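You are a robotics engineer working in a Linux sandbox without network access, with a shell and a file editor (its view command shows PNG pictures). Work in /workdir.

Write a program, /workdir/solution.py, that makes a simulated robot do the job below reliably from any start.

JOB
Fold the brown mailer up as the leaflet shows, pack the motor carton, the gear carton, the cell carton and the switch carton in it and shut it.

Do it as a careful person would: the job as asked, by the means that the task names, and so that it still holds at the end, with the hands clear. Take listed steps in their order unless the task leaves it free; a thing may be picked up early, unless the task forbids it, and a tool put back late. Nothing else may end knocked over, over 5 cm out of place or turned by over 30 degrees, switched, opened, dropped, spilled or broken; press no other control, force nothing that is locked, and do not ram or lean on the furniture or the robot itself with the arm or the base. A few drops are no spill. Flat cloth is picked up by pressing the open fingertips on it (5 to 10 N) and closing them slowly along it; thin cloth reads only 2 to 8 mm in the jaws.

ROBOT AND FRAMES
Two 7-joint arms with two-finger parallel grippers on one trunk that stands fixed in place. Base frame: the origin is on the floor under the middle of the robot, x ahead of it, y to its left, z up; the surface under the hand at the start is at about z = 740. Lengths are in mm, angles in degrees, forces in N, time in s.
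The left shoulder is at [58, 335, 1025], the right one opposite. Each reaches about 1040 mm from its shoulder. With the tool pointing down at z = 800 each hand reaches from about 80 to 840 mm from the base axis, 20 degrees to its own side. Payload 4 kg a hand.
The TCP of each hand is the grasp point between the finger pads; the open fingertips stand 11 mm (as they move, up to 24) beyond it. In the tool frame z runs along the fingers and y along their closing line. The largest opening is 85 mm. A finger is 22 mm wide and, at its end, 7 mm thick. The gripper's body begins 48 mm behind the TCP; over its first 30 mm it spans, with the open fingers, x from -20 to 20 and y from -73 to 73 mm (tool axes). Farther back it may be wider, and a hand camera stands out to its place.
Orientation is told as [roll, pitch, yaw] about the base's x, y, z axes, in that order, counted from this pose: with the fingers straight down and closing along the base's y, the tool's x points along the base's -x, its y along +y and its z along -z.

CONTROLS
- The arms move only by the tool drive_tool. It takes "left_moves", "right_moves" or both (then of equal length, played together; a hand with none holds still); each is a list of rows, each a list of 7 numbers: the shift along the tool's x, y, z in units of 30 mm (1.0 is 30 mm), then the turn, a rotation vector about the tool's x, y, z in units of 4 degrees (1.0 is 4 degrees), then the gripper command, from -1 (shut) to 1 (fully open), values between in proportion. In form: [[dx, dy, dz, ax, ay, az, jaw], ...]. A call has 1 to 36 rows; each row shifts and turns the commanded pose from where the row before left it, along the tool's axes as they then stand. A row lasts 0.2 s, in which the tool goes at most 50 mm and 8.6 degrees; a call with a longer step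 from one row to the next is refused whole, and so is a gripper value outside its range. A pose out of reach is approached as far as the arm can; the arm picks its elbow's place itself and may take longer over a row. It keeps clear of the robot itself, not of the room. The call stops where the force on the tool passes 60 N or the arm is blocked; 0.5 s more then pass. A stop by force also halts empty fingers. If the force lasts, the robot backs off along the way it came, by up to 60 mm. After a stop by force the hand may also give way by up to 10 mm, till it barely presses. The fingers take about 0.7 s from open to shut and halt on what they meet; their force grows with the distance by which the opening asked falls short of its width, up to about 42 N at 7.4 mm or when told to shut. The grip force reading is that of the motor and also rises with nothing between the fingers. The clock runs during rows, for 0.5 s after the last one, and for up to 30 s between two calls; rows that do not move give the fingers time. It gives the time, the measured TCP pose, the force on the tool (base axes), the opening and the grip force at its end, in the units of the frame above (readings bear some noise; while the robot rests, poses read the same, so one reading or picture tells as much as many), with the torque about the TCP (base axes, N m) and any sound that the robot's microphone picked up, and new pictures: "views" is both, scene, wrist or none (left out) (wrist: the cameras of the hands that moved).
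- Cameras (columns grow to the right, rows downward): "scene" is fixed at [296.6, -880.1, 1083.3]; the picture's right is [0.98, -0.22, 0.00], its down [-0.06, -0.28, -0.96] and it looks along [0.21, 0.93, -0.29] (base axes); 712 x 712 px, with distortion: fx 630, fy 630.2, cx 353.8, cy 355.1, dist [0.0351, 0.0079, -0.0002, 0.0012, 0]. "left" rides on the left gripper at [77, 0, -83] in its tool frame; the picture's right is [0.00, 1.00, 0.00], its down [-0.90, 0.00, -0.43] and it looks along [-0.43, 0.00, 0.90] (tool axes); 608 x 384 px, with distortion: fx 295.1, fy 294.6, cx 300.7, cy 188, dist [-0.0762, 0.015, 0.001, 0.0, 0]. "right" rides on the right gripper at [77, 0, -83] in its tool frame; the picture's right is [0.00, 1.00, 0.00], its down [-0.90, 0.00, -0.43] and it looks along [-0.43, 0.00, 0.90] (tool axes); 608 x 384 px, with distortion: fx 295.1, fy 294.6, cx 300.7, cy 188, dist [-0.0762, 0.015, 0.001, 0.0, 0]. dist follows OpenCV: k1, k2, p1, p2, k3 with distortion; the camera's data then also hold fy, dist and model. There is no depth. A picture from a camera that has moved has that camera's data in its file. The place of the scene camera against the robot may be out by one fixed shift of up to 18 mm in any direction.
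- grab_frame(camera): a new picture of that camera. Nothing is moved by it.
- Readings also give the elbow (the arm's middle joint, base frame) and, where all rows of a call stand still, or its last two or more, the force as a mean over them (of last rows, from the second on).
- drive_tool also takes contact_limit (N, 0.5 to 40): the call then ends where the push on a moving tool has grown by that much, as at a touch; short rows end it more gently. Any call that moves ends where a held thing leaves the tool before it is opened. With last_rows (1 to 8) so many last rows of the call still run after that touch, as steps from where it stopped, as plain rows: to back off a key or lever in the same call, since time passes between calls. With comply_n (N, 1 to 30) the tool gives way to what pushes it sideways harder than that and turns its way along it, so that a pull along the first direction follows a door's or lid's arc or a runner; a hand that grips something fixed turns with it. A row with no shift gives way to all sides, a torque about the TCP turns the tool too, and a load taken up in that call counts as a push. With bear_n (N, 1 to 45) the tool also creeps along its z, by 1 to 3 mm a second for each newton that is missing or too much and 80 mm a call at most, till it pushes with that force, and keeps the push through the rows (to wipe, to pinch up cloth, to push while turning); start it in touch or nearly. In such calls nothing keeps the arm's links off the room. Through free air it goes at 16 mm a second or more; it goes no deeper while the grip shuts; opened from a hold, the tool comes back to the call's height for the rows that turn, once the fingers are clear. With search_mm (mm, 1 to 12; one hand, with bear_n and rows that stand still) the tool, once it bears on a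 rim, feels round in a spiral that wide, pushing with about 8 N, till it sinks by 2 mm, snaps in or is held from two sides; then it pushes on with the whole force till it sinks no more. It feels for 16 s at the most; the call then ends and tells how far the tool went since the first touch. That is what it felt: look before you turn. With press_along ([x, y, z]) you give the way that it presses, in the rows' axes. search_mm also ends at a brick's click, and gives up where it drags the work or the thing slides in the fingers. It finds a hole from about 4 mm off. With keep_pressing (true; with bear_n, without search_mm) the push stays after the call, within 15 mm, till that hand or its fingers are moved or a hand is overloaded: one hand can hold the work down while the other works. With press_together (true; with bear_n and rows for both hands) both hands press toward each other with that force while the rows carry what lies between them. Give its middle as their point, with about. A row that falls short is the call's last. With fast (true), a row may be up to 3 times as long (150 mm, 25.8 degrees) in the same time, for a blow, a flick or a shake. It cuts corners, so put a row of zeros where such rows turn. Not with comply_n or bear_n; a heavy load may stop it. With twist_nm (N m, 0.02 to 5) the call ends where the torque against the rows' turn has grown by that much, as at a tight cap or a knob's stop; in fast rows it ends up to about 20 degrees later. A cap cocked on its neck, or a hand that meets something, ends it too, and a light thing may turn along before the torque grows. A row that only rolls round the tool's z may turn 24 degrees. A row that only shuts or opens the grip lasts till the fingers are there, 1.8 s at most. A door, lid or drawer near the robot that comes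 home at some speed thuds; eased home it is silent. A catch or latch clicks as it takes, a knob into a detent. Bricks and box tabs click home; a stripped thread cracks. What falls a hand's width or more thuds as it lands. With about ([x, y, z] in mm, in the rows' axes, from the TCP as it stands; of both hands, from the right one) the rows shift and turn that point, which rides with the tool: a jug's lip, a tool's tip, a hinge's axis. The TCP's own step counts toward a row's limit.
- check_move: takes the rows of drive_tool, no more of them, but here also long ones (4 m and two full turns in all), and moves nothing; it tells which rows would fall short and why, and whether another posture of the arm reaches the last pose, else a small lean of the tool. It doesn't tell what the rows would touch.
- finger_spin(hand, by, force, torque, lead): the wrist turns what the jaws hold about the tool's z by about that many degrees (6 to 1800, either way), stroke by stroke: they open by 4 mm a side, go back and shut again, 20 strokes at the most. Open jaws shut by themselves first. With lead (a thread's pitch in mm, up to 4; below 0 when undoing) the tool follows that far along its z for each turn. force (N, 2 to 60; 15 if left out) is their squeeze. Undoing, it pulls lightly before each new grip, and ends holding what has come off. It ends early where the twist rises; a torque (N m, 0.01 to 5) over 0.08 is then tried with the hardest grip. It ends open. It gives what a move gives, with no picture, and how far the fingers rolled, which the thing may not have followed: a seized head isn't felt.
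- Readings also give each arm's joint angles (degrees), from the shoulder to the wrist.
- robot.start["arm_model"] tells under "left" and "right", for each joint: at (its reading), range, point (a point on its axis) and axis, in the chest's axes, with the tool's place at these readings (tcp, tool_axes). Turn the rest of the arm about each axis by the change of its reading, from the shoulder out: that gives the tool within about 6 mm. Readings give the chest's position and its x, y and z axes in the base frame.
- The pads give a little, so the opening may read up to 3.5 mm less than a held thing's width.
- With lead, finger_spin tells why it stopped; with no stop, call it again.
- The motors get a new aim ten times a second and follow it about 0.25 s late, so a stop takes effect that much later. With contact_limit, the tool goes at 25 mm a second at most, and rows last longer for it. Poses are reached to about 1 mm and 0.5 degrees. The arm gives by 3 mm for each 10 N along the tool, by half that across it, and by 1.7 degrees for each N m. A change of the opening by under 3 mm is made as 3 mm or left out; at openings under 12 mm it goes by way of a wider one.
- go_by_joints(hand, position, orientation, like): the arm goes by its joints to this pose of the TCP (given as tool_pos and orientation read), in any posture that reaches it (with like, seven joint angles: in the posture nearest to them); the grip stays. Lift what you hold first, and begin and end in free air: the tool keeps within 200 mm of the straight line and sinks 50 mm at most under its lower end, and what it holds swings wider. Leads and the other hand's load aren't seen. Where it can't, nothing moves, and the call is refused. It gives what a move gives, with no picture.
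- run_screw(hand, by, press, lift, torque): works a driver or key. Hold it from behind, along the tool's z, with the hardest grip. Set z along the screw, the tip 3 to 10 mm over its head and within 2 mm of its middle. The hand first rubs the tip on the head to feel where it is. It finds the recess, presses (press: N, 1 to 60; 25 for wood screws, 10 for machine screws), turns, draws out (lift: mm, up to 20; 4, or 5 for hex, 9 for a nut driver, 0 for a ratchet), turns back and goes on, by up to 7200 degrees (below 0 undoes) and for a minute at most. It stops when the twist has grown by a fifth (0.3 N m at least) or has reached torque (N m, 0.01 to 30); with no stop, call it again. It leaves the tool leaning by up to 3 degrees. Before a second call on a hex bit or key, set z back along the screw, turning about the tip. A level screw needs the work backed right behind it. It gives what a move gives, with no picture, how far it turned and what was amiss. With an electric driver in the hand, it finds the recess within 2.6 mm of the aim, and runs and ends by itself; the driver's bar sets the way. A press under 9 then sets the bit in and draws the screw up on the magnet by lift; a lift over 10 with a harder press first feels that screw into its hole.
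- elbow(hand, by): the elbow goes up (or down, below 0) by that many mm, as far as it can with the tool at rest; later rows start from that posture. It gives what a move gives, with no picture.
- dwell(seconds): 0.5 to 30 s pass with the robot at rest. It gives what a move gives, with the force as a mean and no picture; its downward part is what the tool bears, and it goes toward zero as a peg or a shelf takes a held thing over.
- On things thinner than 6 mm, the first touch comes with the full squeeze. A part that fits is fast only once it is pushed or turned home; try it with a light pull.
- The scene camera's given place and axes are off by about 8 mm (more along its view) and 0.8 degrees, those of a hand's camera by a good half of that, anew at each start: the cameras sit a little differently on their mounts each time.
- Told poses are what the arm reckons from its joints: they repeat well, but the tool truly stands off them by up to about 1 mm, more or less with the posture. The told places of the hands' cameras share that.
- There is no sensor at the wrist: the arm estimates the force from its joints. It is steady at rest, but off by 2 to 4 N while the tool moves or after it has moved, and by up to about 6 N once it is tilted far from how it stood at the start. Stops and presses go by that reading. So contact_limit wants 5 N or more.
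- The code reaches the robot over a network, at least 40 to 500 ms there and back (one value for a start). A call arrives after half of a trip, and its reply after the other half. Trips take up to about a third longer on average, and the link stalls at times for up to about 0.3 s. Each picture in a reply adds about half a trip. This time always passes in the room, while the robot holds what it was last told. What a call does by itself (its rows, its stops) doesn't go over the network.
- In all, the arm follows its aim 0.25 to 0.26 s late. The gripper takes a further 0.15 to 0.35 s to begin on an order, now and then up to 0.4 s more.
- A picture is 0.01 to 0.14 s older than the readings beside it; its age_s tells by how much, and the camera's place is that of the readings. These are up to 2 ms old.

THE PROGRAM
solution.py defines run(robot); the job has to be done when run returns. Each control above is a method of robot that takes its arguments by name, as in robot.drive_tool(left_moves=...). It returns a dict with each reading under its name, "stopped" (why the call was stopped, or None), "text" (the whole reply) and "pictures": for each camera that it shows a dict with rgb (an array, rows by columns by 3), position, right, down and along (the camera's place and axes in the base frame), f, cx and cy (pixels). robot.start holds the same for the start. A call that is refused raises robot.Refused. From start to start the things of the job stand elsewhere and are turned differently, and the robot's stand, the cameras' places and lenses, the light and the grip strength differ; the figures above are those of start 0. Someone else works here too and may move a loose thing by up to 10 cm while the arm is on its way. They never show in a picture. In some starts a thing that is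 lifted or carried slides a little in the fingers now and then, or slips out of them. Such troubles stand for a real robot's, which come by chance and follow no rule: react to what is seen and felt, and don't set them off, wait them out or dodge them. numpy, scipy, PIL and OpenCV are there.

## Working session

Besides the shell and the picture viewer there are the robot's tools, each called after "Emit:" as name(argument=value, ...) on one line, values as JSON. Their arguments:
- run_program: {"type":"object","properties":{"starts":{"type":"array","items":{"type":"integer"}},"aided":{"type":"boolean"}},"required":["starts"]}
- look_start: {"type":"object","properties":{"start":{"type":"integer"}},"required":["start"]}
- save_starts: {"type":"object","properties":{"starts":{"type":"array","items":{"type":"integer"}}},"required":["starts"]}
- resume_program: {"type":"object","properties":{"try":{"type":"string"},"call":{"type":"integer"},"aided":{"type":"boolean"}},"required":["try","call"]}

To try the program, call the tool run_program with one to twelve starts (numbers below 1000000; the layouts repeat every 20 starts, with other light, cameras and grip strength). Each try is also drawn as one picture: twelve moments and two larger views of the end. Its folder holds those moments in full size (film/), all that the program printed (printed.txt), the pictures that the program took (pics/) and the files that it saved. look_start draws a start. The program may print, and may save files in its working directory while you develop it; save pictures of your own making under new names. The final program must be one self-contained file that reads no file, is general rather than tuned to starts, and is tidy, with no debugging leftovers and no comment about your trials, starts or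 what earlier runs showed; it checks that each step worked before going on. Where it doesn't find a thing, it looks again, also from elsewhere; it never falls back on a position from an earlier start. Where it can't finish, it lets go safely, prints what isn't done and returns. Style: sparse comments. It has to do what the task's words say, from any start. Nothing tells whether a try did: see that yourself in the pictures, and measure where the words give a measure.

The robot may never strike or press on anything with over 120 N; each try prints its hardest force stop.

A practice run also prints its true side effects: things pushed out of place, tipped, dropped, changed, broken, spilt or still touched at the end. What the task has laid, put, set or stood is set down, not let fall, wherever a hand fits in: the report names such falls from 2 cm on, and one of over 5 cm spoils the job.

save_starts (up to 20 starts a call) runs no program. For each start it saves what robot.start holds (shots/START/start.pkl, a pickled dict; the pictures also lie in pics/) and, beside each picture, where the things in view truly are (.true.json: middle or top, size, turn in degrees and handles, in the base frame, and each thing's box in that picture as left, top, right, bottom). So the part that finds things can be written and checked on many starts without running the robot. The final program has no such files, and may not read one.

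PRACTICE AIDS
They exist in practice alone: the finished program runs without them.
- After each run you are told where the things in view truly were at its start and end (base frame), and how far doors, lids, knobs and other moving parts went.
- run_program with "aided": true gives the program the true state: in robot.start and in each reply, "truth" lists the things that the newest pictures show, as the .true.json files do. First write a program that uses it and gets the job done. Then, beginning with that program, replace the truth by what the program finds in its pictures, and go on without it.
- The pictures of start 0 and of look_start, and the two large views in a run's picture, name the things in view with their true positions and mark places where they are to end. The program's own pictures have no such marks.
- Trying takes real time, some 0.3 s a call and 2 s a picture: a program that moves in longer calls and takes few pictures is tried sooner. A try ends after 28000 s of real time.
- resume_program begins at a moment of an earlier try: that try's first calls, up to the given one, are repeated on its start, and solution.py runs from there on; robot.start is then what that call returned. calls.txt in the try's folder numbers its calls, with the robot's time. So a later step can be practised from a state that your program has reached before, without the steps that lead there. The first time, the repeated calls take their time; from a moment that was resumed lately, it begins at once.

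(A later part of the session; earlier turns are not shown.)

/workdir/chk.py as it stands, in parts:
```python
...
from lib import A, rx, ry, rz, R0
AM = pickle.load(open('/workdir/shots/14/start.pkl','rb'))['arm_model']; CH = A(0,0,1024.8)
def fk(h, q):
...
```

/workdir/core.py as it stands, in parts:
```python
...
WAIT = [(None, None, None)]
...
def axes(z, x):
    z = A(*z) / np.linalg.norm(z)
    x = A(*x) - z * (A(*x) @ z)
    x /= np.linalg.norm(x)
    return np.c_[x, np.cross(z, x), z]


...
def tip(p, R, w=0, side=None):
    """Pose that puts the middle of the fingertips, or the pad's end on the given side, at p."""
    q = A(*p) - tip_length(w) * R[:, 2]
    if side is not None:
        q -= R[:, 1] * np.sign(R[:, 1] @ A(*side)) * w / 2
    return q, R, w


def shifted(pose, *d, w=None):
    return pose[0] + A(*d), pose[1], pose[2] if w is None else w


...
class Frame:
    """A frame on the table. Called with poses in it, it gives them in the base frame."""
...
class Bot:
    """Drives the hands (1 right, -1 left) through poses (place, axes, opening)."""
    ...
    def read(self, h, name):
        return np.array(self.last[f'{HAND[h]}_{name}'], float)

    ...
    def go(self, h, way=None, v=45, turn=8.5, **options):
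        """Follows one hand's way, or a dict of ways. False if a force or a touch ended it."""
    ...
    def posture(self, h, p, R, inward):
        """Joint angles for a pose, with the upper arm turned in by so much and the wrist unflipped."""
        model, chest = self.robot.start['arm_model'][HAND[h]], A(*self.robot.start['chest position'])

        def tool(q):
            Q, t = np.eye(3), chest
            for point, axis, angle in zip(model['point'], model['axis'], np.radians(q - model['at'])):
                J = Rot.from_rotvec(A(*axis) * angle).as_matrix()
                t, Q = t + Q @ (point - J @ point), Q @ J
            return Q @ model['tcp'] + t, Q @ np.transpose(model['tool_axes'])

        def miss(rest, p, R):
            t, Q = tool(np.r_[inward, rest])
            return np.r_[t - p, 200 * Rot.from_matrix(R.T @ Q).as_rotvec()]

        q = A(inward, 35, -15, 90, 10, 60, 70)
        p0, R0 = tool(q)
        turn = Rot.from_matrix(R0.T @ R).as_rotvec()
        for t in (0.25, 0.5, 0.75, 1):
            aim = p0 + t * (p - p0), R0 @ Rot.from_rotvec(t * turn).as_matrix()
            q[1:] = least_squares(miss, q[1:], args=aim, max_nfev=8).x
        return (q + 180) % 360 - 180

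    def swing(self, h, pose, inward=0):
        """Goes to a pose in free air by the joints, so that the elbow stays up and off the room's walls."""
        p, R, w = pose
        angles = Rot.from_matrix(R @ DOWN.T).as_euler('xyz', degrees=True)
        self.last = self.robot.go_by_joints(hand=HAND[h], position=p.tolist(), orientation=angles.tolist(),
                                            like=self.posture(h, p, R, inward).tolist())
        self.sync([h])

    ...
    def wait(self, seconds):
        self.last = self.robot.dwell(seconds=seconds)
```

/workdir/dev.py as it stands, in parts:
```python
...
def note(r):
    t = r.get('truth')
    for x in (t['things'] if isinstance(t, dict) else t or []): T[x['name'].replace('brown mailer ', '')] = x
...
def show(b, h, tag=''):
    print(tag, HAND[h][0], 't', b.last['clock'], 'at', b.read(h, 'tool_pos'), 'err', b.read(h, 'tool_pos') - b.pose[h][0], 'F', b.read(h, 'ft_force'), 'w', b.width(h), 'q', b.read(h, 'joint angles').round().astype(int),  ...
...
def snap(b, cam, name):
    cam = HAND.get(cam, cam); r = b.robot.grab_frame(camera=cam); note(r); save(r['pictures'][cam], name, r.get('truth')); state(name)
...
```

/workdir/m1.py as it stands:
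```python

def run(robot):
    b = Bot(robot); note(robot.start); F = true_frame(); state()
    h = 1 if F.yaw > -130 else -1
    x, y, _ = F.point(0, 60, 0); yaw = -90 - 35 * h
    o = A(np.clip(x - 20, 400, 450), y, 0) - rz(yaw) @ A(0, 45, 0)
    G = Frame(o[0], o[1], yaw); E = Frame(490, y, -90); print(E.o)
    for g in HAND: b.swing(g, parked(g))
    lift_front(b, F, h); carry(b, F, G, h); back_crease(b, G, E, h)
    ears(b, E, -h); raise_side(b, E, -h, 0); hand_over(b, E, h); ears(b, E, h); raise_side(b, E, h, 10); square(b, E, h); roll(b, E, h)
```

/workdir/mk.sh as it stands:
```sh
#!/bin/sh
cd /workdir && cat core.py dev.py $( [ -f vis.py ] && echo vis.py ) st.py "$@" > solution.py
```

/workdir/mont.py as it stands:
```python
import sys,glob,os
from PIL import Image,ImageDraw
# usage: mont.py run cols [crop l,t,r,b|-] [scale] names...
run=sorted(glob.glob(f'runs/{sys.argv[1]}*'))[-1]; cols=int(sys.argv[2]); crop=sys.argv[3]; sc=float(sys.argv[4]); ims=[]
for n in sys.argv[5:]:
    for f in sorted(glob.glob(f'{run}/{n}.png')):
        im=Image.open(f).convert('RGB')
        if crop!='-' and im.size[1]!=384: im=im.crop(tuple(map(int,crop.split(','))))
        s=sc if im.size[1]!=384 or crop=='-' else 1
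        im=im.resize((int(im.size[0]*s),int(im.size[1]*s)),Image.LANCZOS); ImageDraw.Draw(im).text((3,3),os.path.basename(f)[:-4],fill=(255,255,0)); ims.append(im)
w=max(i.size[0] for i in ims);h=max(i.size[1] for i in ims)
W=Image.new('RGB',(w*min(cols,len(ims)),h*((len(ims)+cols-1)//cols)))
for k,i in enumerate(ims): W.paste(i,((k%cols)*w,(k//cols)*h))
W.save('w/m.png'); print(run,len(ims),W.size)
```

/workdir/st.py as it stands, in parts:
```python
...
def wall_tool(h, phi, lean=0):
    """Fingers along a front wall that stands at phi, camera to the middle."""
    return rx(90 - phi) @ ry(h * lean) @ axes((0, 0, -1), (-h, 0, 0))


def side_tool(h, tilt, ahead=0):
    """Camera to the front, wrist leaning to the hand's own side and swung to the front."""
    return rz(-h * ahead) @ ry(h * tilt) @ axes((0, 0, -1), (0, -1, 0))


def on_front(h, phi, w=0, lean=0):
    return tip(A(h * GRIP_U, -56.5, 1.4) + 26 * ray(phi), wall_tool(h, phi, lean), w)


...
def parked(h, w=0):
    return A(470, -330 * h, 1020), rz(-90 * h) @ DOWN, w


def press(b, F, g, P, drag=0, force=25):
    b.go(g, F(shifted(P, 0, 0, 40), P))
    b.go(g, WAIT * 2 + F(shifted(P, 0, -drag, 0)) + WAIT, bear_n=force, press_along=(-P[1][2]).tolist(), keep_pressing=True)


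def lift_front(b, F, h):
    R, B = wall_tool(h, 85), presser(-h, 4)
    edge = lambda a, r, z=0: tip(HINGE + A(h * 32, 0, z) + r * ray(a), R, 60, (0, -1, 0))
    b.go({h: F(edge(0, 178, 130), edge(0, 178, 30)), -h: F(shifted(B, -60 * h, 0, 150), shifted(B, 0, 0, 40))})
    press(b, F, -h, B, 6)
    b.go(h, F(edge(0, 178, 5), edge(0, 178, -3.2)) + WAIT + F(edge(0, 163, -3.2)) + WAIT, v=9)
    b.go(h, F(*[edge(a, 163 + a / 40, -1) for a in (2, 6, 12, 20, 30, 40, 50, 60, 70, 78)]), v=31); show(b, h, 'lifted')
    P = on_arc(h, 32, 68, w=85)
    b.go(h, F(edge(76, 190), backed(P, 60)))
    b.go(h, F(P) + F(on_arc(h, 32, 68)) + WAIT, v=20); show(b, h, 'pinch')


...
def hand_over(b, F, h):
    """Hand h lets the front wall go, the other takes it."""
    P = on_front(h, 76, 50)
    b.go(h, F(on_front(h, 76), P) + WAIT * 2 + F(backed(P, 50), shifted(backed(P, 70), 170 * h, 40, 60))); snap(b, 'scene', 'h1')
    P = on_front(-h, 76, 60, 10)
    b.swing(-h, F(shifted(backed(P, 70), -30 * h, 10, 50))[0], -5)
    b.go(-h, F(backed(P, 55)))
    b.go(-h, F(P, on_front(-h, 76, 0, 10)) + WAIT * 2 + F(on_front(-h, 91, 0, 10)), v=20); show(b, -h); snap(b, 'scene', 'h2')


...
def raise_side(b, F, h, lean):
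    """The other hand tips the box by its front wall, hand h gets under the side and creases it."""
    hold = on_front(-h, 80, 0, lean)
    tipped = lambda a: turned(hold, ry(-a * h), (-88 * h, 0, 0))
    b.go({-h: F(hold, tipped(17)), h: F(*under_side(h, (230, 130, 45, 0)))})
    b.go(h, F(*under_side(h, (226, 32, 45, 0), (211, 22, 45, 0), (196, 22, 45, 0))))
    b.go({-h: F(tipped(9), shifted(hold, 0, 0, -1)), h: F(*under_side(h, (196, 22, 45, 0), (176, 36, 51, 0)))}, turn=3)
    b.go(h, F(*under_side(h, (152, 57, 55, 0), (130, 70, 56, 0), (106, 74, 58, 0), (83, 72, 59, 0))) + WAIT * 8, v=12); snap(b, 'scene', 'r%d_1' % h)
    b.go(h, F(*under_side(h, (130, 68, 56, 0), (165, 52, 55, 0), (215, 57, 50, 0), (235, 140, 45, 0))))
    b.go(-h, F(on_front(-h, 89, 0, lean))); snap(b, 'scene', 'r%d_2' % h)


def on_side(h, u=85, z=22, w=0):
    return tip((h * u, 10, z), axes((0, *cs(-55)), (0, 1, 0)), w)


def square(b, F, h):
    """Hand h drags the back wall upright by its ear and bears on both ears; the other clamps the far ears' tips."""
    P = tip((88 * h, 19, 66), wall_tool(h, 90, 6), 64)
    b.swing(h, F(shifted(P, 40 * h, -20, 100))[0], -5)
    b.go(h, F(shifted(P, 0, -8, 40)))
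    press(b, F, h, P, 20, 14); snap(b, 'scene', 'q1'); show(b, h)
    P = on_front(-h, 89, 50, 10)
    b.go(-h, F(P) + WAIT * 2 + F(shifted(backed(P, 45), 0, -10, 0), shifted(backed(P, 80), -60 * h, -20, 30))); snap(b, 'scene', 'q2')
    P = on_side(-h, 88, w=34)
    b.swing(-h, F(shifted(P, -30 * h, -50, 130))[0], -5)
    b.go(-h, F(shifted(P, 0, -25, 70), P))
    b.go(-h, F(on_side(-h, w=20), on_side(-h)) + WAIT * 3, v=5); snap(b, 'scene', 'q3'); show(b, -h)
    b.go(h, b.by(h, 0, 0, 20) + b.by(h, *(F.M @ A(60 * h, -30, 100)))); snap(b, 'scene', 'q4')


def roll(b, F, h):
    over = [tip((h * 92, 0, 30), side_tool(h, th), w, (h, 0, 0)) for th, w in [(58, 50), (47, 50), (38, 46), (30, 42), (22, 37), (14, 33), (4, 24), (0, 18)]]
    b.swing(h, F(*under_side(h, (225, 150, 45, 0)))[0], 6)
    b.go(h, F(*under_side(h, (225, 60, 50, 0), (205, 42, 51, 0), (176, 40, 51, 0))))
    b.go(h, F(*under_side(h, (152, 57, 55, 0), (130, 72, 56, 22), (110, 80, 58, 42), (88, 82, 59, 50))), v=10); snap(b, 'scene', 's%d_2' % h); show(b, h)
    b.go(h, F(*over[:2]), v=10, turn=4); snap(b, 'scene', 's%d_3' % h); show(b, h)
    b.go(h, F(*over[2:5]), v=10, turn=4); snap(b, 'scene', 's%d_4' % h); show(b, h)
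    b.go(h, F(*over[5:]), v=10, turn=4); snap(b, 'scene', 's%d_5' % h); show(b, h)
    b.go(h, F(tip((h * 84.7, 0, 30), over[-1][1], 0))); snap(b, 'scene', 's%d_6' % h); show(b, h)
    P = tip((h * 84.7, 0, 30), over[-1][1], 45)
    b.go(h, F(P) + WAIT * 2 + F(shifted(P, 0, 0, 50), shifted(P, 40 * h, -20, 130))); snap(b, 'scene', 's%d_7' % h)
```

```bash
cd /workdir
python - <<'E'
import pickle, json
s=open('st.py').read()
s=s.replace("tip((88 * h, 19, 66)","tip((88 * h, 21, 66)").replace("press(b, F, h, P, 20, 14)","press(b, F, h, P, 25, 14)").replace("on_front(-h, 89,","on_front(-h, 91,")
a=s.index("    b.go(h, F(*over[5:])")
s=s[:a]+'''    b.go(h, F(*over[5:]), v=10, turn=4); snap(b, 'scene', 's%d_5' % h); show(b, h)
    P = tip((h * 84.7, 0, 24), side_tool(h, 0))
    b.go(h, F(*[tip((h * 91, 0, z), side_tool(h, th), w, (h, 0, 0)) for z, th, w in [(18, 2, 24), (20, 4, 16), (23, 5, 6), (24, 4, 0)]]) + F(P) + WAIT * 2, v=2); snap(b, 'scene', 's%d_6' % h); show(b, h)
    P = tip((h * 84.7, 0, 24), side_tool(h, 0), 45)
    b.go(h, F(P) + WAIT * 2 + F(shifted(P, 0, 0, 55), shifted(P, 40 * h, -20, 130))); snap(b, 'scene', 's%d_7' % h)


def swap_hold(b, F, h):
    """Hand h takes the finished side, the other lets the ears go."""
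    P = on_side(h, 84.7, 34, 45)
    b.swing(h, F(shifted(P, 30 * h, -50, 120))[0], -5)
    b.go(h, F(shifted(P, 0, -25, 60), P, on_side(h, 84.7, 34)) + WAIT * 2, v=20); show(b, h)
    P = on_side(-h, 87, w=28)
    b.go(-h, F(P) + WAIT * 2 + F(shifted(P, 0, -25, 70), shifted(P, -30 * h, -50, 130))); snap(b, 'scene', 'w1')
'''
s=s.replace("(14, 33), (4, 24), (0, 18)]]","(12, 33), (2, 27)]] + [tip((h * 91, 0, 16), side_tool(h, -2), 32, (h, 0, 0))]")
open('st.py','w').write(s)
d=open('dev.py').read()
S=pickle.load(open('shots/14/start.pkl','rb'))
d+="\nARM = "+repr({'arm_model':json.loads(json.dumps(S['arm_model'],default=lambda a:a.tolist())),'chest position':list(S['chest position'])})+"\ndef resumed(robot):\n    for k, v in ARM.items(): robot.start.setdefault(k, v)\n    b = Bot(robot); note(robot.start)\n    return b\n"
open('dev.py','w').write(d)
open('m3.py','w').write('''

def run(robot):
    b = resumed(robot); h = 1; E = Frame(490, -38.2, -90)
    b.pose[1] = b.pose[1][0], b.pose[1][1], 0
    square(b, E, h); roll(b, E, h); swap_hold(b, E, h); roll(b, E, -h)
''')
E
./mk.sh m3.py; sed -n 56,76p runs/023_start14/calls.txt; grep -n "r1_2\|q1" -A1 runs/023_start14/printed.txt | head
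```

```text
56 148.7 s grab_frame
57 151.1 s drive_tool
58 153.6 s drive_tool
59 155.6 s drive_tool
60 159.9 s drive_tool
61 160.2 s grab_frame
62 162.8 s drive_tool
63 164.0 s drive_tool
64 164.2 s grab_frame
65 174.4 s go_by_joints
66 175.6 s drive_tool
67 176.7 s drive_tool
68 178.2 s drive_tool
69 178.4 s grab_frame
70 181.1 s drive_tool
71 181.6 s grab_frame
72 190.2 s go_by_joints
73 191.8 s drive_tool
74 194.0 s drive_tool
75 194.2 s grab_frame
76 195.7 s drive_tool
23:   r1_2 [491.0, -42.0, 741.0] -90.0 0 bw=71 fw=88 lbe=67 lfe=83 low=39 rbe=103 rfe=84 row=94
24:   q1 [491.0, -42.0, 741.0] -90.0 0 bw=71 fw=88 lbe=67 lfe=83 low=37 rbe=76 rfe=82 row=31
25- r t 178.2 at [ 493.8 -127.5  814.9] err [0. 0. 0.] F [ 4.  -0.6  8.5] w 64.8 q [  5  40 -25 101  18  39  52] el -312.0
```

Emit:
resume_program(try="023_start14", call=64, aided=true)

```text
start 14: the program ran to its end; ended at 279 s after 48 calls; force stops 1, the hardest at 61 N; side effects: kit mailer right front ear is still touched; kit mailer right back ear is still touched; kit mailer right inner is still touched; picture: runs/024_start14/film.png
truly, at the start (base frame, mm): brown mailer middle [558.0, -33.0, 741.0], turned -95.0 degrees; motor carton middle [634.0, 253.0, 755.0], turned -105.0 degrees; brown mailer inside top [562.0, -33.0, 743.0], turned -95.0 degrees; gear carton middle [632.0, -413.0, 754.0], turned -84.0 degrees; cell carton middle [544.0, -423.0, 753.0], turned -88.0 degrees; switch carton middle [720.0, 237.0, 753.0], turned -101.0 degrees; brown mailer left inner wall middle [573.0, 148.0, 741.0], turned to 0.0 degrees (shut 90.0, open 0.0); brown mailer left wall top middle [571.0, 116.0, 741.0], turned to 0.0 degrees (shut 90.0, open 0.0); brown mailer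 left front ear middle [483.0, 84.0, 741.0], turned to -0.0 degrees (shut 90.0, open 0.0); brown mailer left outer wall middle [568.0, 84.0, 741.0], turned to -0.0 degrees (shut 90.0, open 0.0); brown mailer right inner wall middle [543.0, -214.0, 741.0], turned to 0.0 degrees (shut 90.0, open 0.0); brown mailer right wall top middle [545.0, -182.0, 741.0], turned to 0.0 degrees (shut 90.0, open 0.0); brown mailer left back ear middle [651.0, 70.0, 741.0], turned to 0.0 degrees (shut 90.0, open 0.0); brown mailer right front ear middle [465.0, -135.0, 741.0], turned to -0.0 degrees (shut 90.0, open 0.0); brown mailer right outer wall middle [548.0, -150.0, 741.0], turned to -0.0 degrees (shut 90.0, open 0.0); white kit tray middle [677.0, 245.0, 745.0], turned -101.0 degrees
truly, at the end (base frame, mm): brown mailer middle [493.0, -37.0, 742.0], turned -90.0 degrees; motor carton middle [634.0, 253.0, 755.0], turned -105.0 degrees; brown mailer inside top [497.0, -37.0, 743.0], turned -90.0 degrees; gear carton middle [632.0, -413.0, 754.0], turned -84.0 degrees; cell carton middle [544.0, -423.0, 753.0], turned -88.0 degrees; switch carton middle [720.0, 237.0, 753.0], turned -101.0 degrees; brown mailer right front ear middle [461.0, -122.0, 770.0], turned to 89.8 degrees (shut 90.0, open 0.0); brown mailer right inner wall middle [494.0, -164.0, 782.0], turned to 58.6 degrees (shut 90.0, open 0.0); brown mailer right back ear middle [526.0, -122.0, 770.0], turned to 89.8 degrees (shut 90.0, open 0.0); brown mailer right outer wall middle [494.0, -154.0, 748.0], turned to 12.8 degrees (shut 90.0, open 0.0); brown mailer right wall top middle [494.0, -183.0, 758.0], turned to 61.0 degrees (shut 90.0, open 0.0); brown mailer right lid wing middle [556.0, -135.0, 855.0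], turned to -1.4 degrees (shut 90.0, open 0.0); brown mailer front wall middle [436.0, -37.0, 770.0], turned to 87.9 degrees (shut 90.0, open 0.0); brown mailer left lid wing middle [555.0, 61.0, 855.0], turned to 0.8 degrees (shut 90.0, open 0.0); brown mailer back wall middle [551.0, -37.0, 771.0], turned to 87.6 degrees (shut 90.0, open 0.0); brown mailer left wall top middle [493.0, 48.0, 800.0], turned to 78.1 degrees (shut 90.0, open 0.0)
truly, parts that move: brown mailer left inner wall turns from 90 (shut) to 0 (open) degrees: 0 at the start, 0 to 109.3 on the way, 109.3 at the end; brown mailer left wall top turns from 90 (shut) to 0 (open) degrees: 0 at the start, 0 to 99.5 on the way, 78.1 at the end; brown mailer left front ear turns from 90 (shut) to 0 (open) degrees: -0 at the start, -0 to 141.3 on the way, 89.5 at the end; brown mailer left outer wall turns from 90 (shut) to 0 (open) degrees: -0 at the start, -0 to 91.8 on the way, 89.9 at the end; brown mailer right inner wall turns from 90 (shut) to 0 (open) degrees: 0 at the start, 0 to 71.8 on the way, 58.6 at the end; brown mailer right wall top turns from 90 (shut) to 0 (open) degrees: 0 at the start, 0 to 90.8 on the way, 61 at the end; brown mailer left back ear turns from 90 (shut) to 0 (open) degrees: 0 at the start, 0 to 125.9 on the way, 89.5 at the end; brown mailer right front ear turns from 90 (shut) to 0 (open) degrees: -0 at the start, -0 to 146.6 on the way, 89.8 at the end
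  -67   59 -137] el -147.0
STOP 221.4 stopped in row 8 (right hand): the force on the tool passed its limit at 61 N (the reading
   s1_5 [492.0, -36.0, 741.0] -90.0 0 bw=88 fw=88 lbe=90 lfe=90 low=37 rbe=86 rfe=85 riw=63 row=44 rwt=59
 r t 221.4 at [ 490.7 -105.5  819.4] err [0. 0. 0.] F [ 0.5 -1.   3.5] w 43.0 q [  58   48   54  100  -50   58 -163] el -67.0
STOP 230.0 stopped in row 35 (right hand): the held thing left the tool; the commanded pose is now th
STOP 231.0 stopped in row 1 (right hand): the held thing left the tool; the commanded pose is now the
   s1_6 [493.0, -36.0, 742.0] -90.0 0 bw=88 fw=88 lbe=90 lfe=90 low=37 rbe=76 rfe=77 riw=60 row=20 rwt=64
 r t 232.0 at [ 490.  -122.8  788.2] err [ 0.   0.1 -0. ] F [ 2.  -0.3 -2.2] w 35.7 q [  58   52   54  101  -50   55 -164] el -52.0
   s1_7 [493.0, -35.0, 742.0] -90.0 0 bw=88 fw=88 lbe=90 lfe=90 low=37 rbe=76 rfe=77 riw=46 row=20 rwt=64
 r t 246.1 at [ 486.  -121.8  794.3] err [-0.1  1.1  0.5] F [1.7 0.8 0.4] w 3.1 q [   7   50  -46  129  112   56 -139] el -296.0
   w1 [493.0, -37.0, 742.0] -90.0 0 bw=88 fw=88 lbe=90 lfe=90 low=37 rbe=89 rfe=89 riw=58 row=12 rwt=61
   s-1_2 [493.0, -38.0, 742.0] -90.0 0 bw=88 fw=88 lbe=90 lfe=90 liw=4 low=90 lwt=5 rbe=90 rfe=90 riw=58 row=13 rwt=62
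 l t 261.8 at [489.4  81.1 811.9] err [-0.6  0.3  0.4] F [ 1.1  3.  -1.5] w 50.4 q [   6   54   12  110  -83   70 -107] el 301.0
   s-1_3 [493.0, -39.0, 741.0] -90.0 0 bw=88 fw=88 lbe=90 lfe=90 liw=9 low=90 lwt=66 rbe=91 rfe=91 riw=59 row=13 rwt=62
 l t 264.4 at [489.7  53.1 803.8] err [-0.3  0.9  1.1] F [0.8 2.7 0.8] w 50.4 q [  16   49   14  110  -82   58 -118] el 247.0
   s-1_4 [493.0, -38.0, 741.0] -90.0 0 bw=88 fw=88 lbe=90 lfe=90 liw=15 low=90 lwt=100 rbe=90 rfe=90 riw=59 row=13 rwt=61
 l t 267.4 at [489.3  45.1 801.1] err [-0.7 -0.2  2.8] F [ 0.1 -0.2  2.3] w 37.4 q [  39   43   27  104  -60   46 -153] el 154.0
   s-1_5 [493.0, -37.0, 741.0] -90.0 0 bw=88 fw=88 lbe=90 lfe=90 liw=52 low=90 lwt=99 rbe=90 rfe=90 riw=59 row=13 rwt=61
 l t 270.9 at [490.4  36.1 781.3] err [0.4 0.1 2.3] F [0.5 1.3 4.5] w 31.8 q [  66   58   57   90  -52   62 -175] el 3.0
   s-1_6 [493.0, -37.0, 744.0] -90.0 1 bw=88 fw=88 lbe=90 lfe=90 liw=109 low=90 lwt=71 rbe=90 rfe=89 riw=58 row=13 rwt=61
 l t 276.0 at [489.9  47.4 787.6] err [-0.1  0.9 -0.6] F [ 0.8  3.3 -2.7] w 9.1 q [  65   57   57   92  -52   62 -173] el 13.0
   s-1_7 [493.0, -37.0, 742.0] -90.0 0 bw=88 fw=88 lbe=90 lfe=90 liw=109 low=90 lwt=71 rbe=90 rfe=90 riw=59 row=13 rwt=61
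```

```bash
cd /workdir; head -16 runs/024_start14/printed.txt | cut -c1-170; python mont.py 024 4 210,230,450,470 1.5 s1_2 s1_3 s1_4 s1_5 s-1_3 s-1_5 s-1_6 s-1_7
```

```text
   q1 [491.0, -42.0, 741.0] -91.0 0 bw=71 fw=88 lbe=67 lfe=83 low=36 rbe=76 rfe=80 row=22
 r t 178.1 at [ 489.8 -128.4  814.2] err [0. 0. 0.] F [5.1 0.  9.5] w 65.1 q [  5  40 -25 102  18  39  52] el -312.0
   q2 [491.0, -42.0, 741.0] -91.0 0 bw=88 fw=89 lbe=67 lfe=83 low=36 l=-4 rbe=76 rfe=80 row=21
   q3 [490.0, -41.0, 741.0] -90.0 0 bw=88 fw=89 lbe=88 lfe=88 low=36 l=-4 rbe=77 rfe=81 row=21
 l t 194.0 at [485.7  44.6 781.8] err [-0.4 -2.2 -0. ] F [ 0.9 -2.1  0.7] w 3.1 q [   8   68  -67  119  111   81 -130] el 285.0
STOP 195.7 stopped in row 3 (right hand): the held thing left the tool; the commanded pose is now the
   q4 [491.0, -38.0, 742.0] -90.0 0 bw=88 fw=88 lbe=90 lfe=90 low=36 rbe=77 rfe=81 row=21
   s1_2 [492.0, -35.0, 742.0] -90.0 0 bw=88 fw=88 lbe=91 lfe=91 low=37 rbe=86 rfe=86 riw=35 row=28 rwt=91
 r t 211.8 at [ 490.1 -159.9  813.9] err [ 0.1 -2.7  2.4] F [-0.8 -5.3  4.2] w 51.1 q [   7   57   29  109  -80   85 -104] el -295.0
   s1_3 [492.0, -34.0, 741.0] -90.0 0 bw=88 fw=88 lbe=91 lfe=92 low=37 rbe=85 rfe=86 riw=23 row=55 rwt=88
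 r t 215.0 at [ 489.9 -130.   805.5] err [-0.1 -1.4  2.8] F [ 1.  -3.3  4.6] w 53.2 q [  18   51   32  111  -81   74 -112] el -236.0
   s1_4 [492.0, -34.0, 741.0] -90.0 0 bw=88 fw=88 lbe=91 lfe=91 low=37 rbe=95 rfe=95 riw=72 row=62 rwt=47
 r t 218.4 at [ 490.1 -119.8  813.2] err [ 0.1  1.9 14.9] F [-4.1 -3.2 24.6] w 40.2 q [  39   44   43  108  -67   59 -137] el -147.0
STOP 221.4 stopped in row 8 (right hand): the force on the tool passed its limit at 61 N (the reading
   s1_5 [492.0, -36.0, 741.0] -90.0 0 bw=88 fw=88 lbe=90 lfe=90 low=37 rbe=86 rfe=85 riw=63 row=44 rwt=59
 r t 221.4 at [ 490.7 -105.5  819.4] err [0. 0. 0.] F [ 0.5 -1.   3.5] w 43.0 q [  58   48   54  100  -50   58 -163] el -67.0
runs/024_start14 8 (1440, 720)
```

View /workdir/w/m.png

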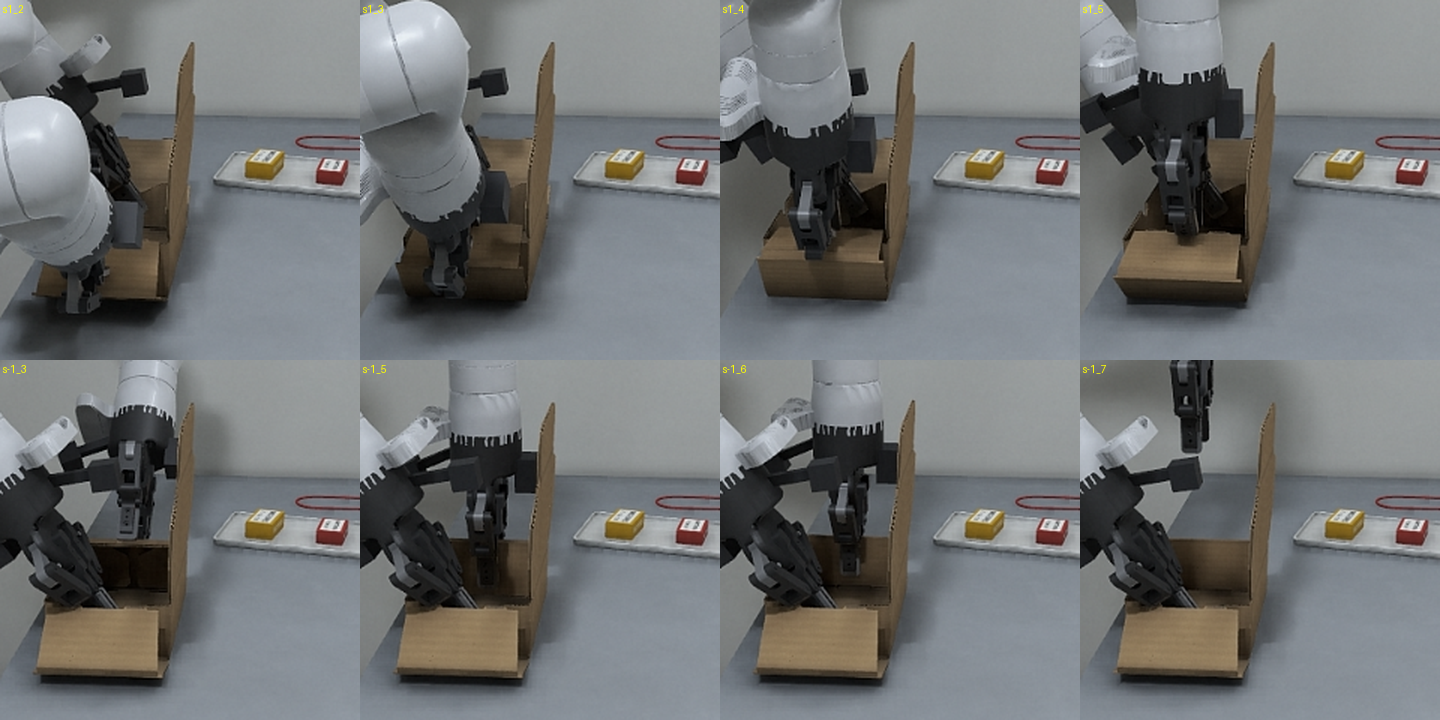

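```bash
cd /workdir; python - <<'E'
s=open('st.py').read()
s=s.replace("def press(b, F, g, P, drag=0, force=25):","def press(b, F, g, P, *drag, force=25):").replace("F(shifted(P, 0, -drag, 0))","F(*[shifted(P, u, v, 0) for u, v in drag])")
s=s.replace("press(b, F, -h, B, 6)","press(b, F, -h, B, (0, -6))")
s=s.replace("tip((88 * h, 21, 66)","tip((92 * h, 21, 66)").replace("press(b, F, h, P, 25, 14)","press(b, F, h, P, (-4 * h, -8), (-7 * h, -17), (-7 * h, -27), force=14)")
s=s.replace("(83, 72, 59, 0))) + WAIT * 8","(81, 72, 59, 0))) + WAIT * 18")
s=s.replace("""[(18, 2, 24), (20, 4, 16), (23, 5, 6), (24, 4, 0)]]) + F(P) + WAIT * 2, v=2); snap(b, 'scene', 's%d_6' % h); show(b, h)
    P = tip((h * 84.7, 0, 24), side_tool(h, 0), 45)""","""[(18, 2, 24), (20, 4, 16), (23, 5, 6), (24, 4, 0)]]) + F(P) + WAIT * 2, v=2); snap(b, 'scene', 's%d_6' % h); show(b, h)
    b.go(h, F(shifted(P, 0, 0, -14)), v=3); snap(b, 'scene', 's%d_6b' % h); show(b, h); print(b.last['text'][-400:])
    P = tip((h * 84.7, 0, 24), side_tool(h, 0), 45)""")
open('st.py','w').write(s)
E
./mk.sh m3.py
```

```text
(no output)
```

Emit:
resume_program(try="023_start14", call=64, aided=true)

```text
start 14: the program ran to its end; ended at 278 s after 50 calls; force stops 0; side effects: kit mailer right side is still touched; kit mailer right inner is still touched; picture: runs/025_start14/film.png
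truly, at the start (base frame, mm): brown mailer middle [558.0, -33.0, 741.0], turned -95.0 degrees; motor carton middle [634.0, 253.0, 755.0], turned -105.0 degrees; brown mailer inside top [562.0, -33.0, 743.0], turned -95.0 degrees; gear carton middle [632.0, -413.0, 754.0], turned -84.0 degrees; cell carton middle [544.0, -423.0, 753.0], turned -88.0 degrees; switch carton middle [720.0, 237.0, 753.0], turned -101.0 degrees; brown mailer left inner wall middle [573.0, 148.0, 741.0], turned to 0.0 degrees (shut 90.0, open 0.0); brown mailer left wall top middle [571.0, 116.0, 741.0], turned to 0.0 degrees (shut 90.0, open 0.0); brown mailer left front ear middle [483.0, 84.0, 741.0], turned to -0.0 degrees (shut 90.0, open 0.0); brown mailer left outer wall middle [568.0, 84.0, 741.0], turned to -0.0 degrees (shut 90.0, open 0.0); brown mailer right inner wall middle [543.0, -214.0, 741.0], turned to 0.0 degrees (shut 90.0, open 0.0); brown mailer right wall top middle [545.0, -182.0, 741.0], turned to 0.0 degrees (shut 90.0, open 0.0); brown mailer left back ear middle [651.0, 70.0, 741.0], turned to 0.0 degrees (shut 90.0, open 0.0); brown mailer right front ear middle [465.0, -135.0, 741.0], turned to -0.0 degrees (shut 90.0, open 0.0); brown mailer right outer wall middle [548.0, -150.0, 741.0], turned to -0.0 degrees (shut 90.0, open 0.0); white kit tray middle [677.0, 245.0, 745.0], turned -101.0 degrees
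truly, at the end (base frame, mm): brown mailer middle [492.0, -38.0, 742.0], turned -90.0 degrees; motor carton middle [634.0, 253.0, 755.0], turned -105.0 degrees; brown mailer inside top [496.0, -38.0, 743.0], turned -90.0 degrees; gear carton middle [632.0, -413.0, 754.0], turned -84.0 degrees; cell carton middle [544.0, -423.0, 753.0], turned -88.0 degrees; switch carton middle [720.0, 237.0, 753.0], turned -101.0 degrees; brown mailer right wall top middle [492.0, -123.0, 801.0], turned to 67.3 degrees (shut 90.0, open 0.0); brown mailer right inner wall middle [492.0, -120.0, 774.0], turned to 112.7 degrees (shut 90.0, open 0.0); brown mailer right outer wall middle [492.0, -126.0, 771.0], turned to 90.1 degrees (shut 90.0, open 0.0); brown mailer right front ear middle [457.0, -123.0, 772.0], turned to 89.6 degrees (shut 90.0, open 0.0); brown mailer right lid wing middle [548.0, -136.0, 856.0], turned to -1.2 degrees (shut 90.0, open 0.0); brown mailer left lid wing middle [547.0, 60.0, 855.0], turned to 0.8 degrees (shut 90.0, open 0.0); brown mailer front wall middle [432.0, -38.0, 770.0], turned to 83.3 degrees (shut 90.0, open 0.0); brown mailer back wall middle [548.0, -38.0, 771.0], turned to 90.9 degrees (shut 90.0, open 0.0); brown mailer lid middle [548.0, -38.0, 855.0], turned to -1.3 degrees (shut 90.0, open 0.0); brown mailer left wall top middle [492.0, 47.0, 801.0], turned to 72.5 degrees (shut 90.0, open 0.0)
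truly, parts that move: brown mailer left inner wall turns from 90 (shut) to 0 (open) degrees: 0 at the start, 0 to 109.7 on the way, 109.1 at the end; brown mailer left wall top turns from 90 (shut) to 0 (open) degrees: 0 at the start, 0 to 90.6 on the way, 72.5 at the end; brown mailer left front ear turns from 90 (shut) to 0 (open) degrees: -0 at the start, -0 to 91 on the way, 89.6 at the end; brown mailer left outer wall turns from 90 (shut) to 0 (open) degrees: -0 at the start, -0 to 90.4 on the way, 90 at the end; brown mailer right inner wall turns from 90 (shut) to 0 (open) degrees: 0 at the start, 0 to 112.7 on the way, 112.7 at the end; brown mailer right wall top turns from 90 (shut) to 0 (open) degrees: 0 at the start, 0 to 76 on the way, 67.3 at the end; brown mailer left back ear turns from 90 (shut) to 0 (open) degrees: 0 at the start, 0 to 91 on the way, 89.6 at the end; brown mailer right front ear turns from 90 (shut) to 0 (open) degrees: -0 at the start, -0 to 90 on the way, 89.6 at the end
tool's z of: [20.0, -360.0]
chest position: [-0.1, -0.1, 1024.9]
chest axes: [[1.0, 0.0, 0.0003], [0.0, 1.0, 0.0], [-0.0003, 0.0, 1.0]]
   s1_7 [492.0, -39.0, 742.0] -90.0 0 bw=91 fw=88 lbe=90 lfe=90 low=37 l=-9 rbe=90 rfe=90 riw=110 row=90 rwt=70
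 r t 242.7 at [ 486.6 -123.6  793.3] err [ 0.5 -0.7 -0.5] F [ 0.7 -1.5  0.2] w 9.4 q [   7   50  -46  129  113   57 -140] el -297.0
   w1 [492.0, -38.0, 742.0] -90.0 0 bw=91 fw=85 lbe=90 lfe=90 low=37 rbe=90 rfe=90 riw=111 row=90 rwt=69
   s-1_2 [492.0, -38.0, 742.0] -90.0 0 bw=91 fw=85 lbe=90 lfe=90 liw=2 low=90 lwt=4 rbe=90 rfe=90 riw=111 row=90 rwt=69
 l t 258.5 at [489.8  81.5 811.5] err [-0.2  0.7  0. ] F [ 0.4  2.3 -0.8] w 50.0 q [   6   54   12  110  -82   70 -108] el 302.0
   s-1_3 [492.0, -39.0, 741.0] -90.0 0 bw=91 fw=85 lbe=90 lfe=90 liw=9 low=90 lwt=69 rbe=90 rfe=90 riw=112 row=90 rwt=68
 l t 261.0 at [489.7  53.5 802.5] err [-0.3  1.3 -0.2] F [1.5 2.2 0.9] w 50.4 q [  17   49   15  110  -82   59 -118] el 245.0
   s-1_4 [492.0, -38.0, 742.0] -90.0 0 bw=91 fw=85 lbe=90 lfe=90 liw=37 low=90 lwt=85 rbe=90 rfe=90 riw=112 row=90 rwt=68
 l t 263.9 at [489.9  45.2 799.7] err [-0.1 -0.1  1.4] F [1.3 1.  2.3] w 37.4 q [  39   44   27  104  -60   47 -152] el 152.0
   s-1_5 [492.0, -38.0, 742.0] -90.0 0 bw=91 fw=85 lbe=90 lfe=90 liw=64 low=90 lwt=91 rbe=90 rfe=90 riw=112 row=90 rwt=68
 l t 267.4 at [489.4  36.  778.8] err [-0.6  0.  -0.2] F [0.5 0.3 2.3] w 31.8 q [  66   59   58   90  -52   62 -175] el 1.0
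   s-1_6 [492.0, -37.0, 745.0] -90.0 1 bw=91 fw=85 lbe=90 lfe=90 liw=110 low=90 lwt=70 rbe=90 rfe=90 riw=112 row=90 rwt=68
 l t 272.6 at [489.1  47.1 786.6] err [-0.9  0.6 -1.6] F [ 0.2 -0.8 -3.8] w 9.1 q [  65   57   57   92  -52   62 -173] el 11.0
   s-1_6b [492.0, -39.0, 742.0] -90.0 0 bw=91 fw=85 lbe=90 lfe=90 liw=109 low=90 lwt=71 rbe=90 rfe=90 riw=112 row=90 rwt=68
 l t 274.9 at [489.7  46.4 781.8] err [-0.3 -0.1  7.6] F [-3.8  1.8 14.5] w 9.1 q [  64   57   56   92  -53   61 -172] el 13.0
.0, 179.8]
right_ft_force: [0.7, 1.5, 0.5]
right_torque: [-0.22, -0.28, -0.06]
right_grip_width: 9.1
right_finger_force: 40.1
right_joint angles: [7.4, 49.8, -46.3, 128.9, 112.7, 56.6, -139.7]
right_elbow: [377.1, -295.9, 1299.9]
left joints allow a turn about the tool's z of: [360.0, -10.0]
chest position: [-0.1, -0.1, 1024.9]
chest axes: [[1.0, 0.0, 0.0003], [0.0, 1.0, 0.0], [-0.0003, 0.0, 1.0]]
   s-1_7 [492.0, -38.0, 742.0] -90.0 0 bw=91 fw=83 lbe=90 lfe=90 liw=109 low=90 lwt=71 rbe=90 rfe=90 riw=113 row=90 rwt=67
```

```bash
cd /workdir; head -24 runs/025_start14/printed.txt | cut -c1-170; python - <<'E'
import json
t=json.load(open('/workdir/runs/025_start14/s-1_7.json'))['truth']
for x in (t['things'] if isinstance(t,dict) else t):
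    if 'wall' in x['name'] and 'left' in x['name'] or x['name']=='brown mailer': print({k:v for k,v in x.items() if k not in('boxes','box')})
E
```

```text
   q1 [491.0, -42.0, 741.0] -90.0 0 bw=71 fw=88 lbe=67 lfe=83 low=39 rbe=92 rfe=85 row=46
 r t 178.4 at [ 487.7 -125.2  812.5] err [0. 0. 0.] F [ 3.8 -0.4  9.1] w 65.5 q [  6  40 -24 102  17  38  52] el -308.0
   q2 [491.0, -42.0, 741.0] -90.0 0 bw=92 fw=88 lbe=67 lfe=83 low=39 l=-9 rbe=92 rfe=86 row=46
   q3 [491.0, -41.0, 741.0] -90.0 0 bw=92 fw=88 lbe=89 lfe=89 low=36 l=-9 rbe=93 rfe=86 row=46
 l t 194.1 at [485.8  44.5 782.4] err [-0.3 -2.3  0.6] F [ 1.5 -0.7  0.6] w 3.1 q [   8   68  -67  119  110   81 -130] el 285.0
STOP 195.9 stopped in row 3 (right hand): the held thing left the tool; the commanded pose is now the
   q4 [492.0, -39.0, 742.0] -90.0 0 bw=92 fw=88 lbe=90 lfe=90 low=36 l=-9 rbe=93 rfe=86 row=46
   s1_2 [492.0, -38.0, 742.0] -90.0 1 bw=92 fw=88 lbe=90 lfe=90 low=36 l=-9 rbe=90 rfe=89 riw=7 rlw=-5 row=89 rwt=7
 r t 212.7 at [ 489.8 -156.9  811.8] err [-0.2  0.3  0.3] F [-0.6 -2.7 -1.7] w 50.8 q [   6   58   28  108  -80   85 -103] el -297.0
   s1_3 [493.0, -36.0, 741.0] -90.0 0 bw=92 fw=88 lbe=91 lfe=91 low=36 l=-9 rbe=90 rfe=90 riw=15 rlw=-3 row=90 rwt=58
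 r t 215.2 at [ 490.5 -128.8  806.4] err [ 0.5 -0.2  3.7] F [-1.4 -2.4  5.4] w 52.5 q [  18   52   32  111  -81   74 -111] el -236.0
   s1_4 [492.0, -38.0, 742.0] -90.0 0 bw=92 fw=88 lbe=90 lfe=90 low=37 l=-9 rbe=90 rfe=90 riw=54 rlw=-3 row=90 rwt=68
 r t 218.1 at [ 490.  -120.5  800. ] err [0.  1.2 1.7] F [ 0.  -1.3  2.9] w 37.1 q [  39   45   42  109  -68   57 -136] el -144.0
   s1_5 [492.0, -38.0, 742.0] -90.0 0 bw=92 fw=88 lbe=90 lfe=90 low=37 l=-9 rbe=90 rfe=89 riw=78 rlw=-3 row=89 rwt=76
 r t 221.1 at [ 491.6 -113.3  781.1] err [ 1.6 -0.9  2.1] F [-0.3 -2.7  4.2] w 32.5 q [  60   54   54   99  -50   55 -166] el -40.0
   s1_6 [491.0, -39.0, 744.0] -90.0 1 bw=92 fw=88 lbe=90 lfe=90 low=37 l=-9 rbe=90 rfe=90 riw=110 rlw=-3 row=90 rwt=70
 r t 226.2 at [ 490.  -123.3  787.3] err [ 0.  -0.4 -0.9] F [ 0.  -2.2 -5.3] w 9.1 q [  58   52   54  100  -50   55 -164] el -51.0
   s1_6b [492.0, -37.0, 741.0] -90.0 0 bw=92 fw=88 lbe=91 lfe=91 low=37 l=-9 rbe=90 rfe=90 riw=110 rlw=-3 row=90 rwt=70
 r t 228.6 at [ 490.5 -122.4  782.2] err [0.5 0.5 8. ] F [-5.4 -3.2 14. ] w 9.1 q [  57   52   52  101  -51   54 -163] el -53.0
0, -0.1]
right_ft_force: [-5.4, -3.2, 14.0]
right_torque: [-0.24, -0.07, 0.12]
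right_grip_width: 9.1
right_finger_force: 39.9
{'name': 'brown mailer', 'centre': [492.0, -38.0, 742.0], 'size': [176.0, 113.0, 3.0], 'yaw': -90.0, 'tilt': 0, 'foot_top_z': [740.0, 743.0]}
```

View /workdir/runs/025_start14/film.png

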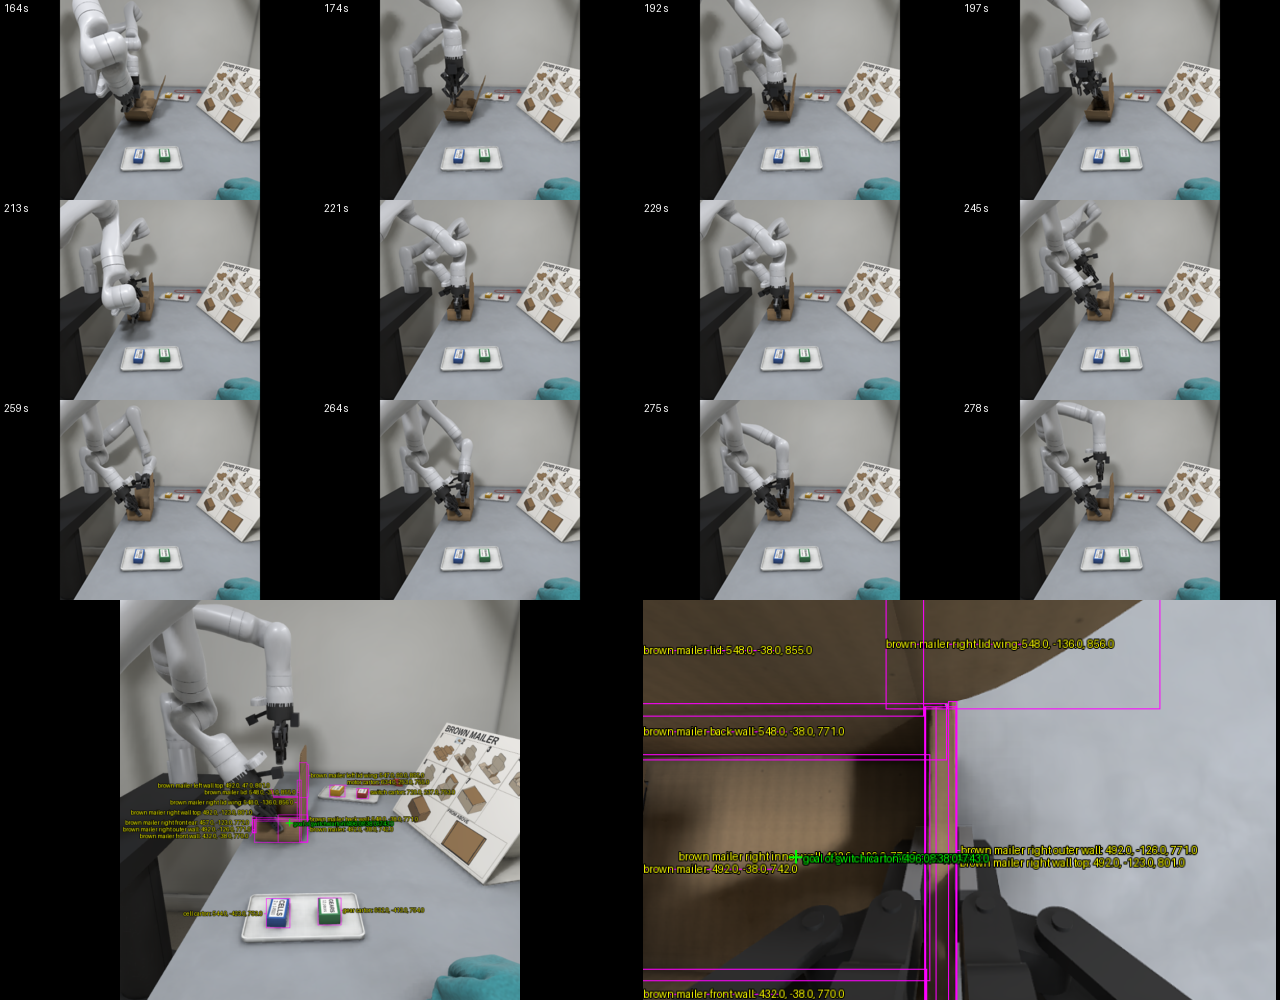

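```bash
cd /workdir; tail -3 runs/025_start14/calls.txt; cat > m4.py <<'E'


def run(robot):
    b = resumed(robot); h = 1; E = F = Frame(490, -38.2, -90)
    b.pose[1] = b.pose[1][0], b.pose[1][1], 0
    print(list(robot.start.keys()))
    P = on_side(h, 84.7, 34, 40)
    b.go(h, F(P) + WAIT * 2 + F(shifted(P, 0, -25, 70), shifted(P, 30 * h, -50, 130))); snap(b, 'scene', 'a')
    b.wait(5); snap(b, 'scene', 'b')
    b.swing(-1, parked(-1))
    L = tip((25, -10, 75), axes((0.25, 0, -1), (-1, 0, 0)), 85)
    b.swing(1, F(shifted(L, 0, -20, 90))[0]); b.go(1, F(L)); snap(b, 1, 'c')
    P = tip((85, -20, 70), wall_tool(1, 80, 0))
    b.go(1, F(shifted(P, 0, 0, 30)))
    press(b, F, 1, P, force=25); show(b, 1); snap(b, 'scene', 'd'); print(b.last['text'][:300])
    b.go(1, F(shifted(P, 0, 0, 30), shifted(L, 0, 0, 20), L)); snap(b, 1, 'e')
E
./mk.sh m4.py
```

```text
112 275.1 s grab_frame
113 277.7 s drive_tool
114 277.9 s grab_frame
```

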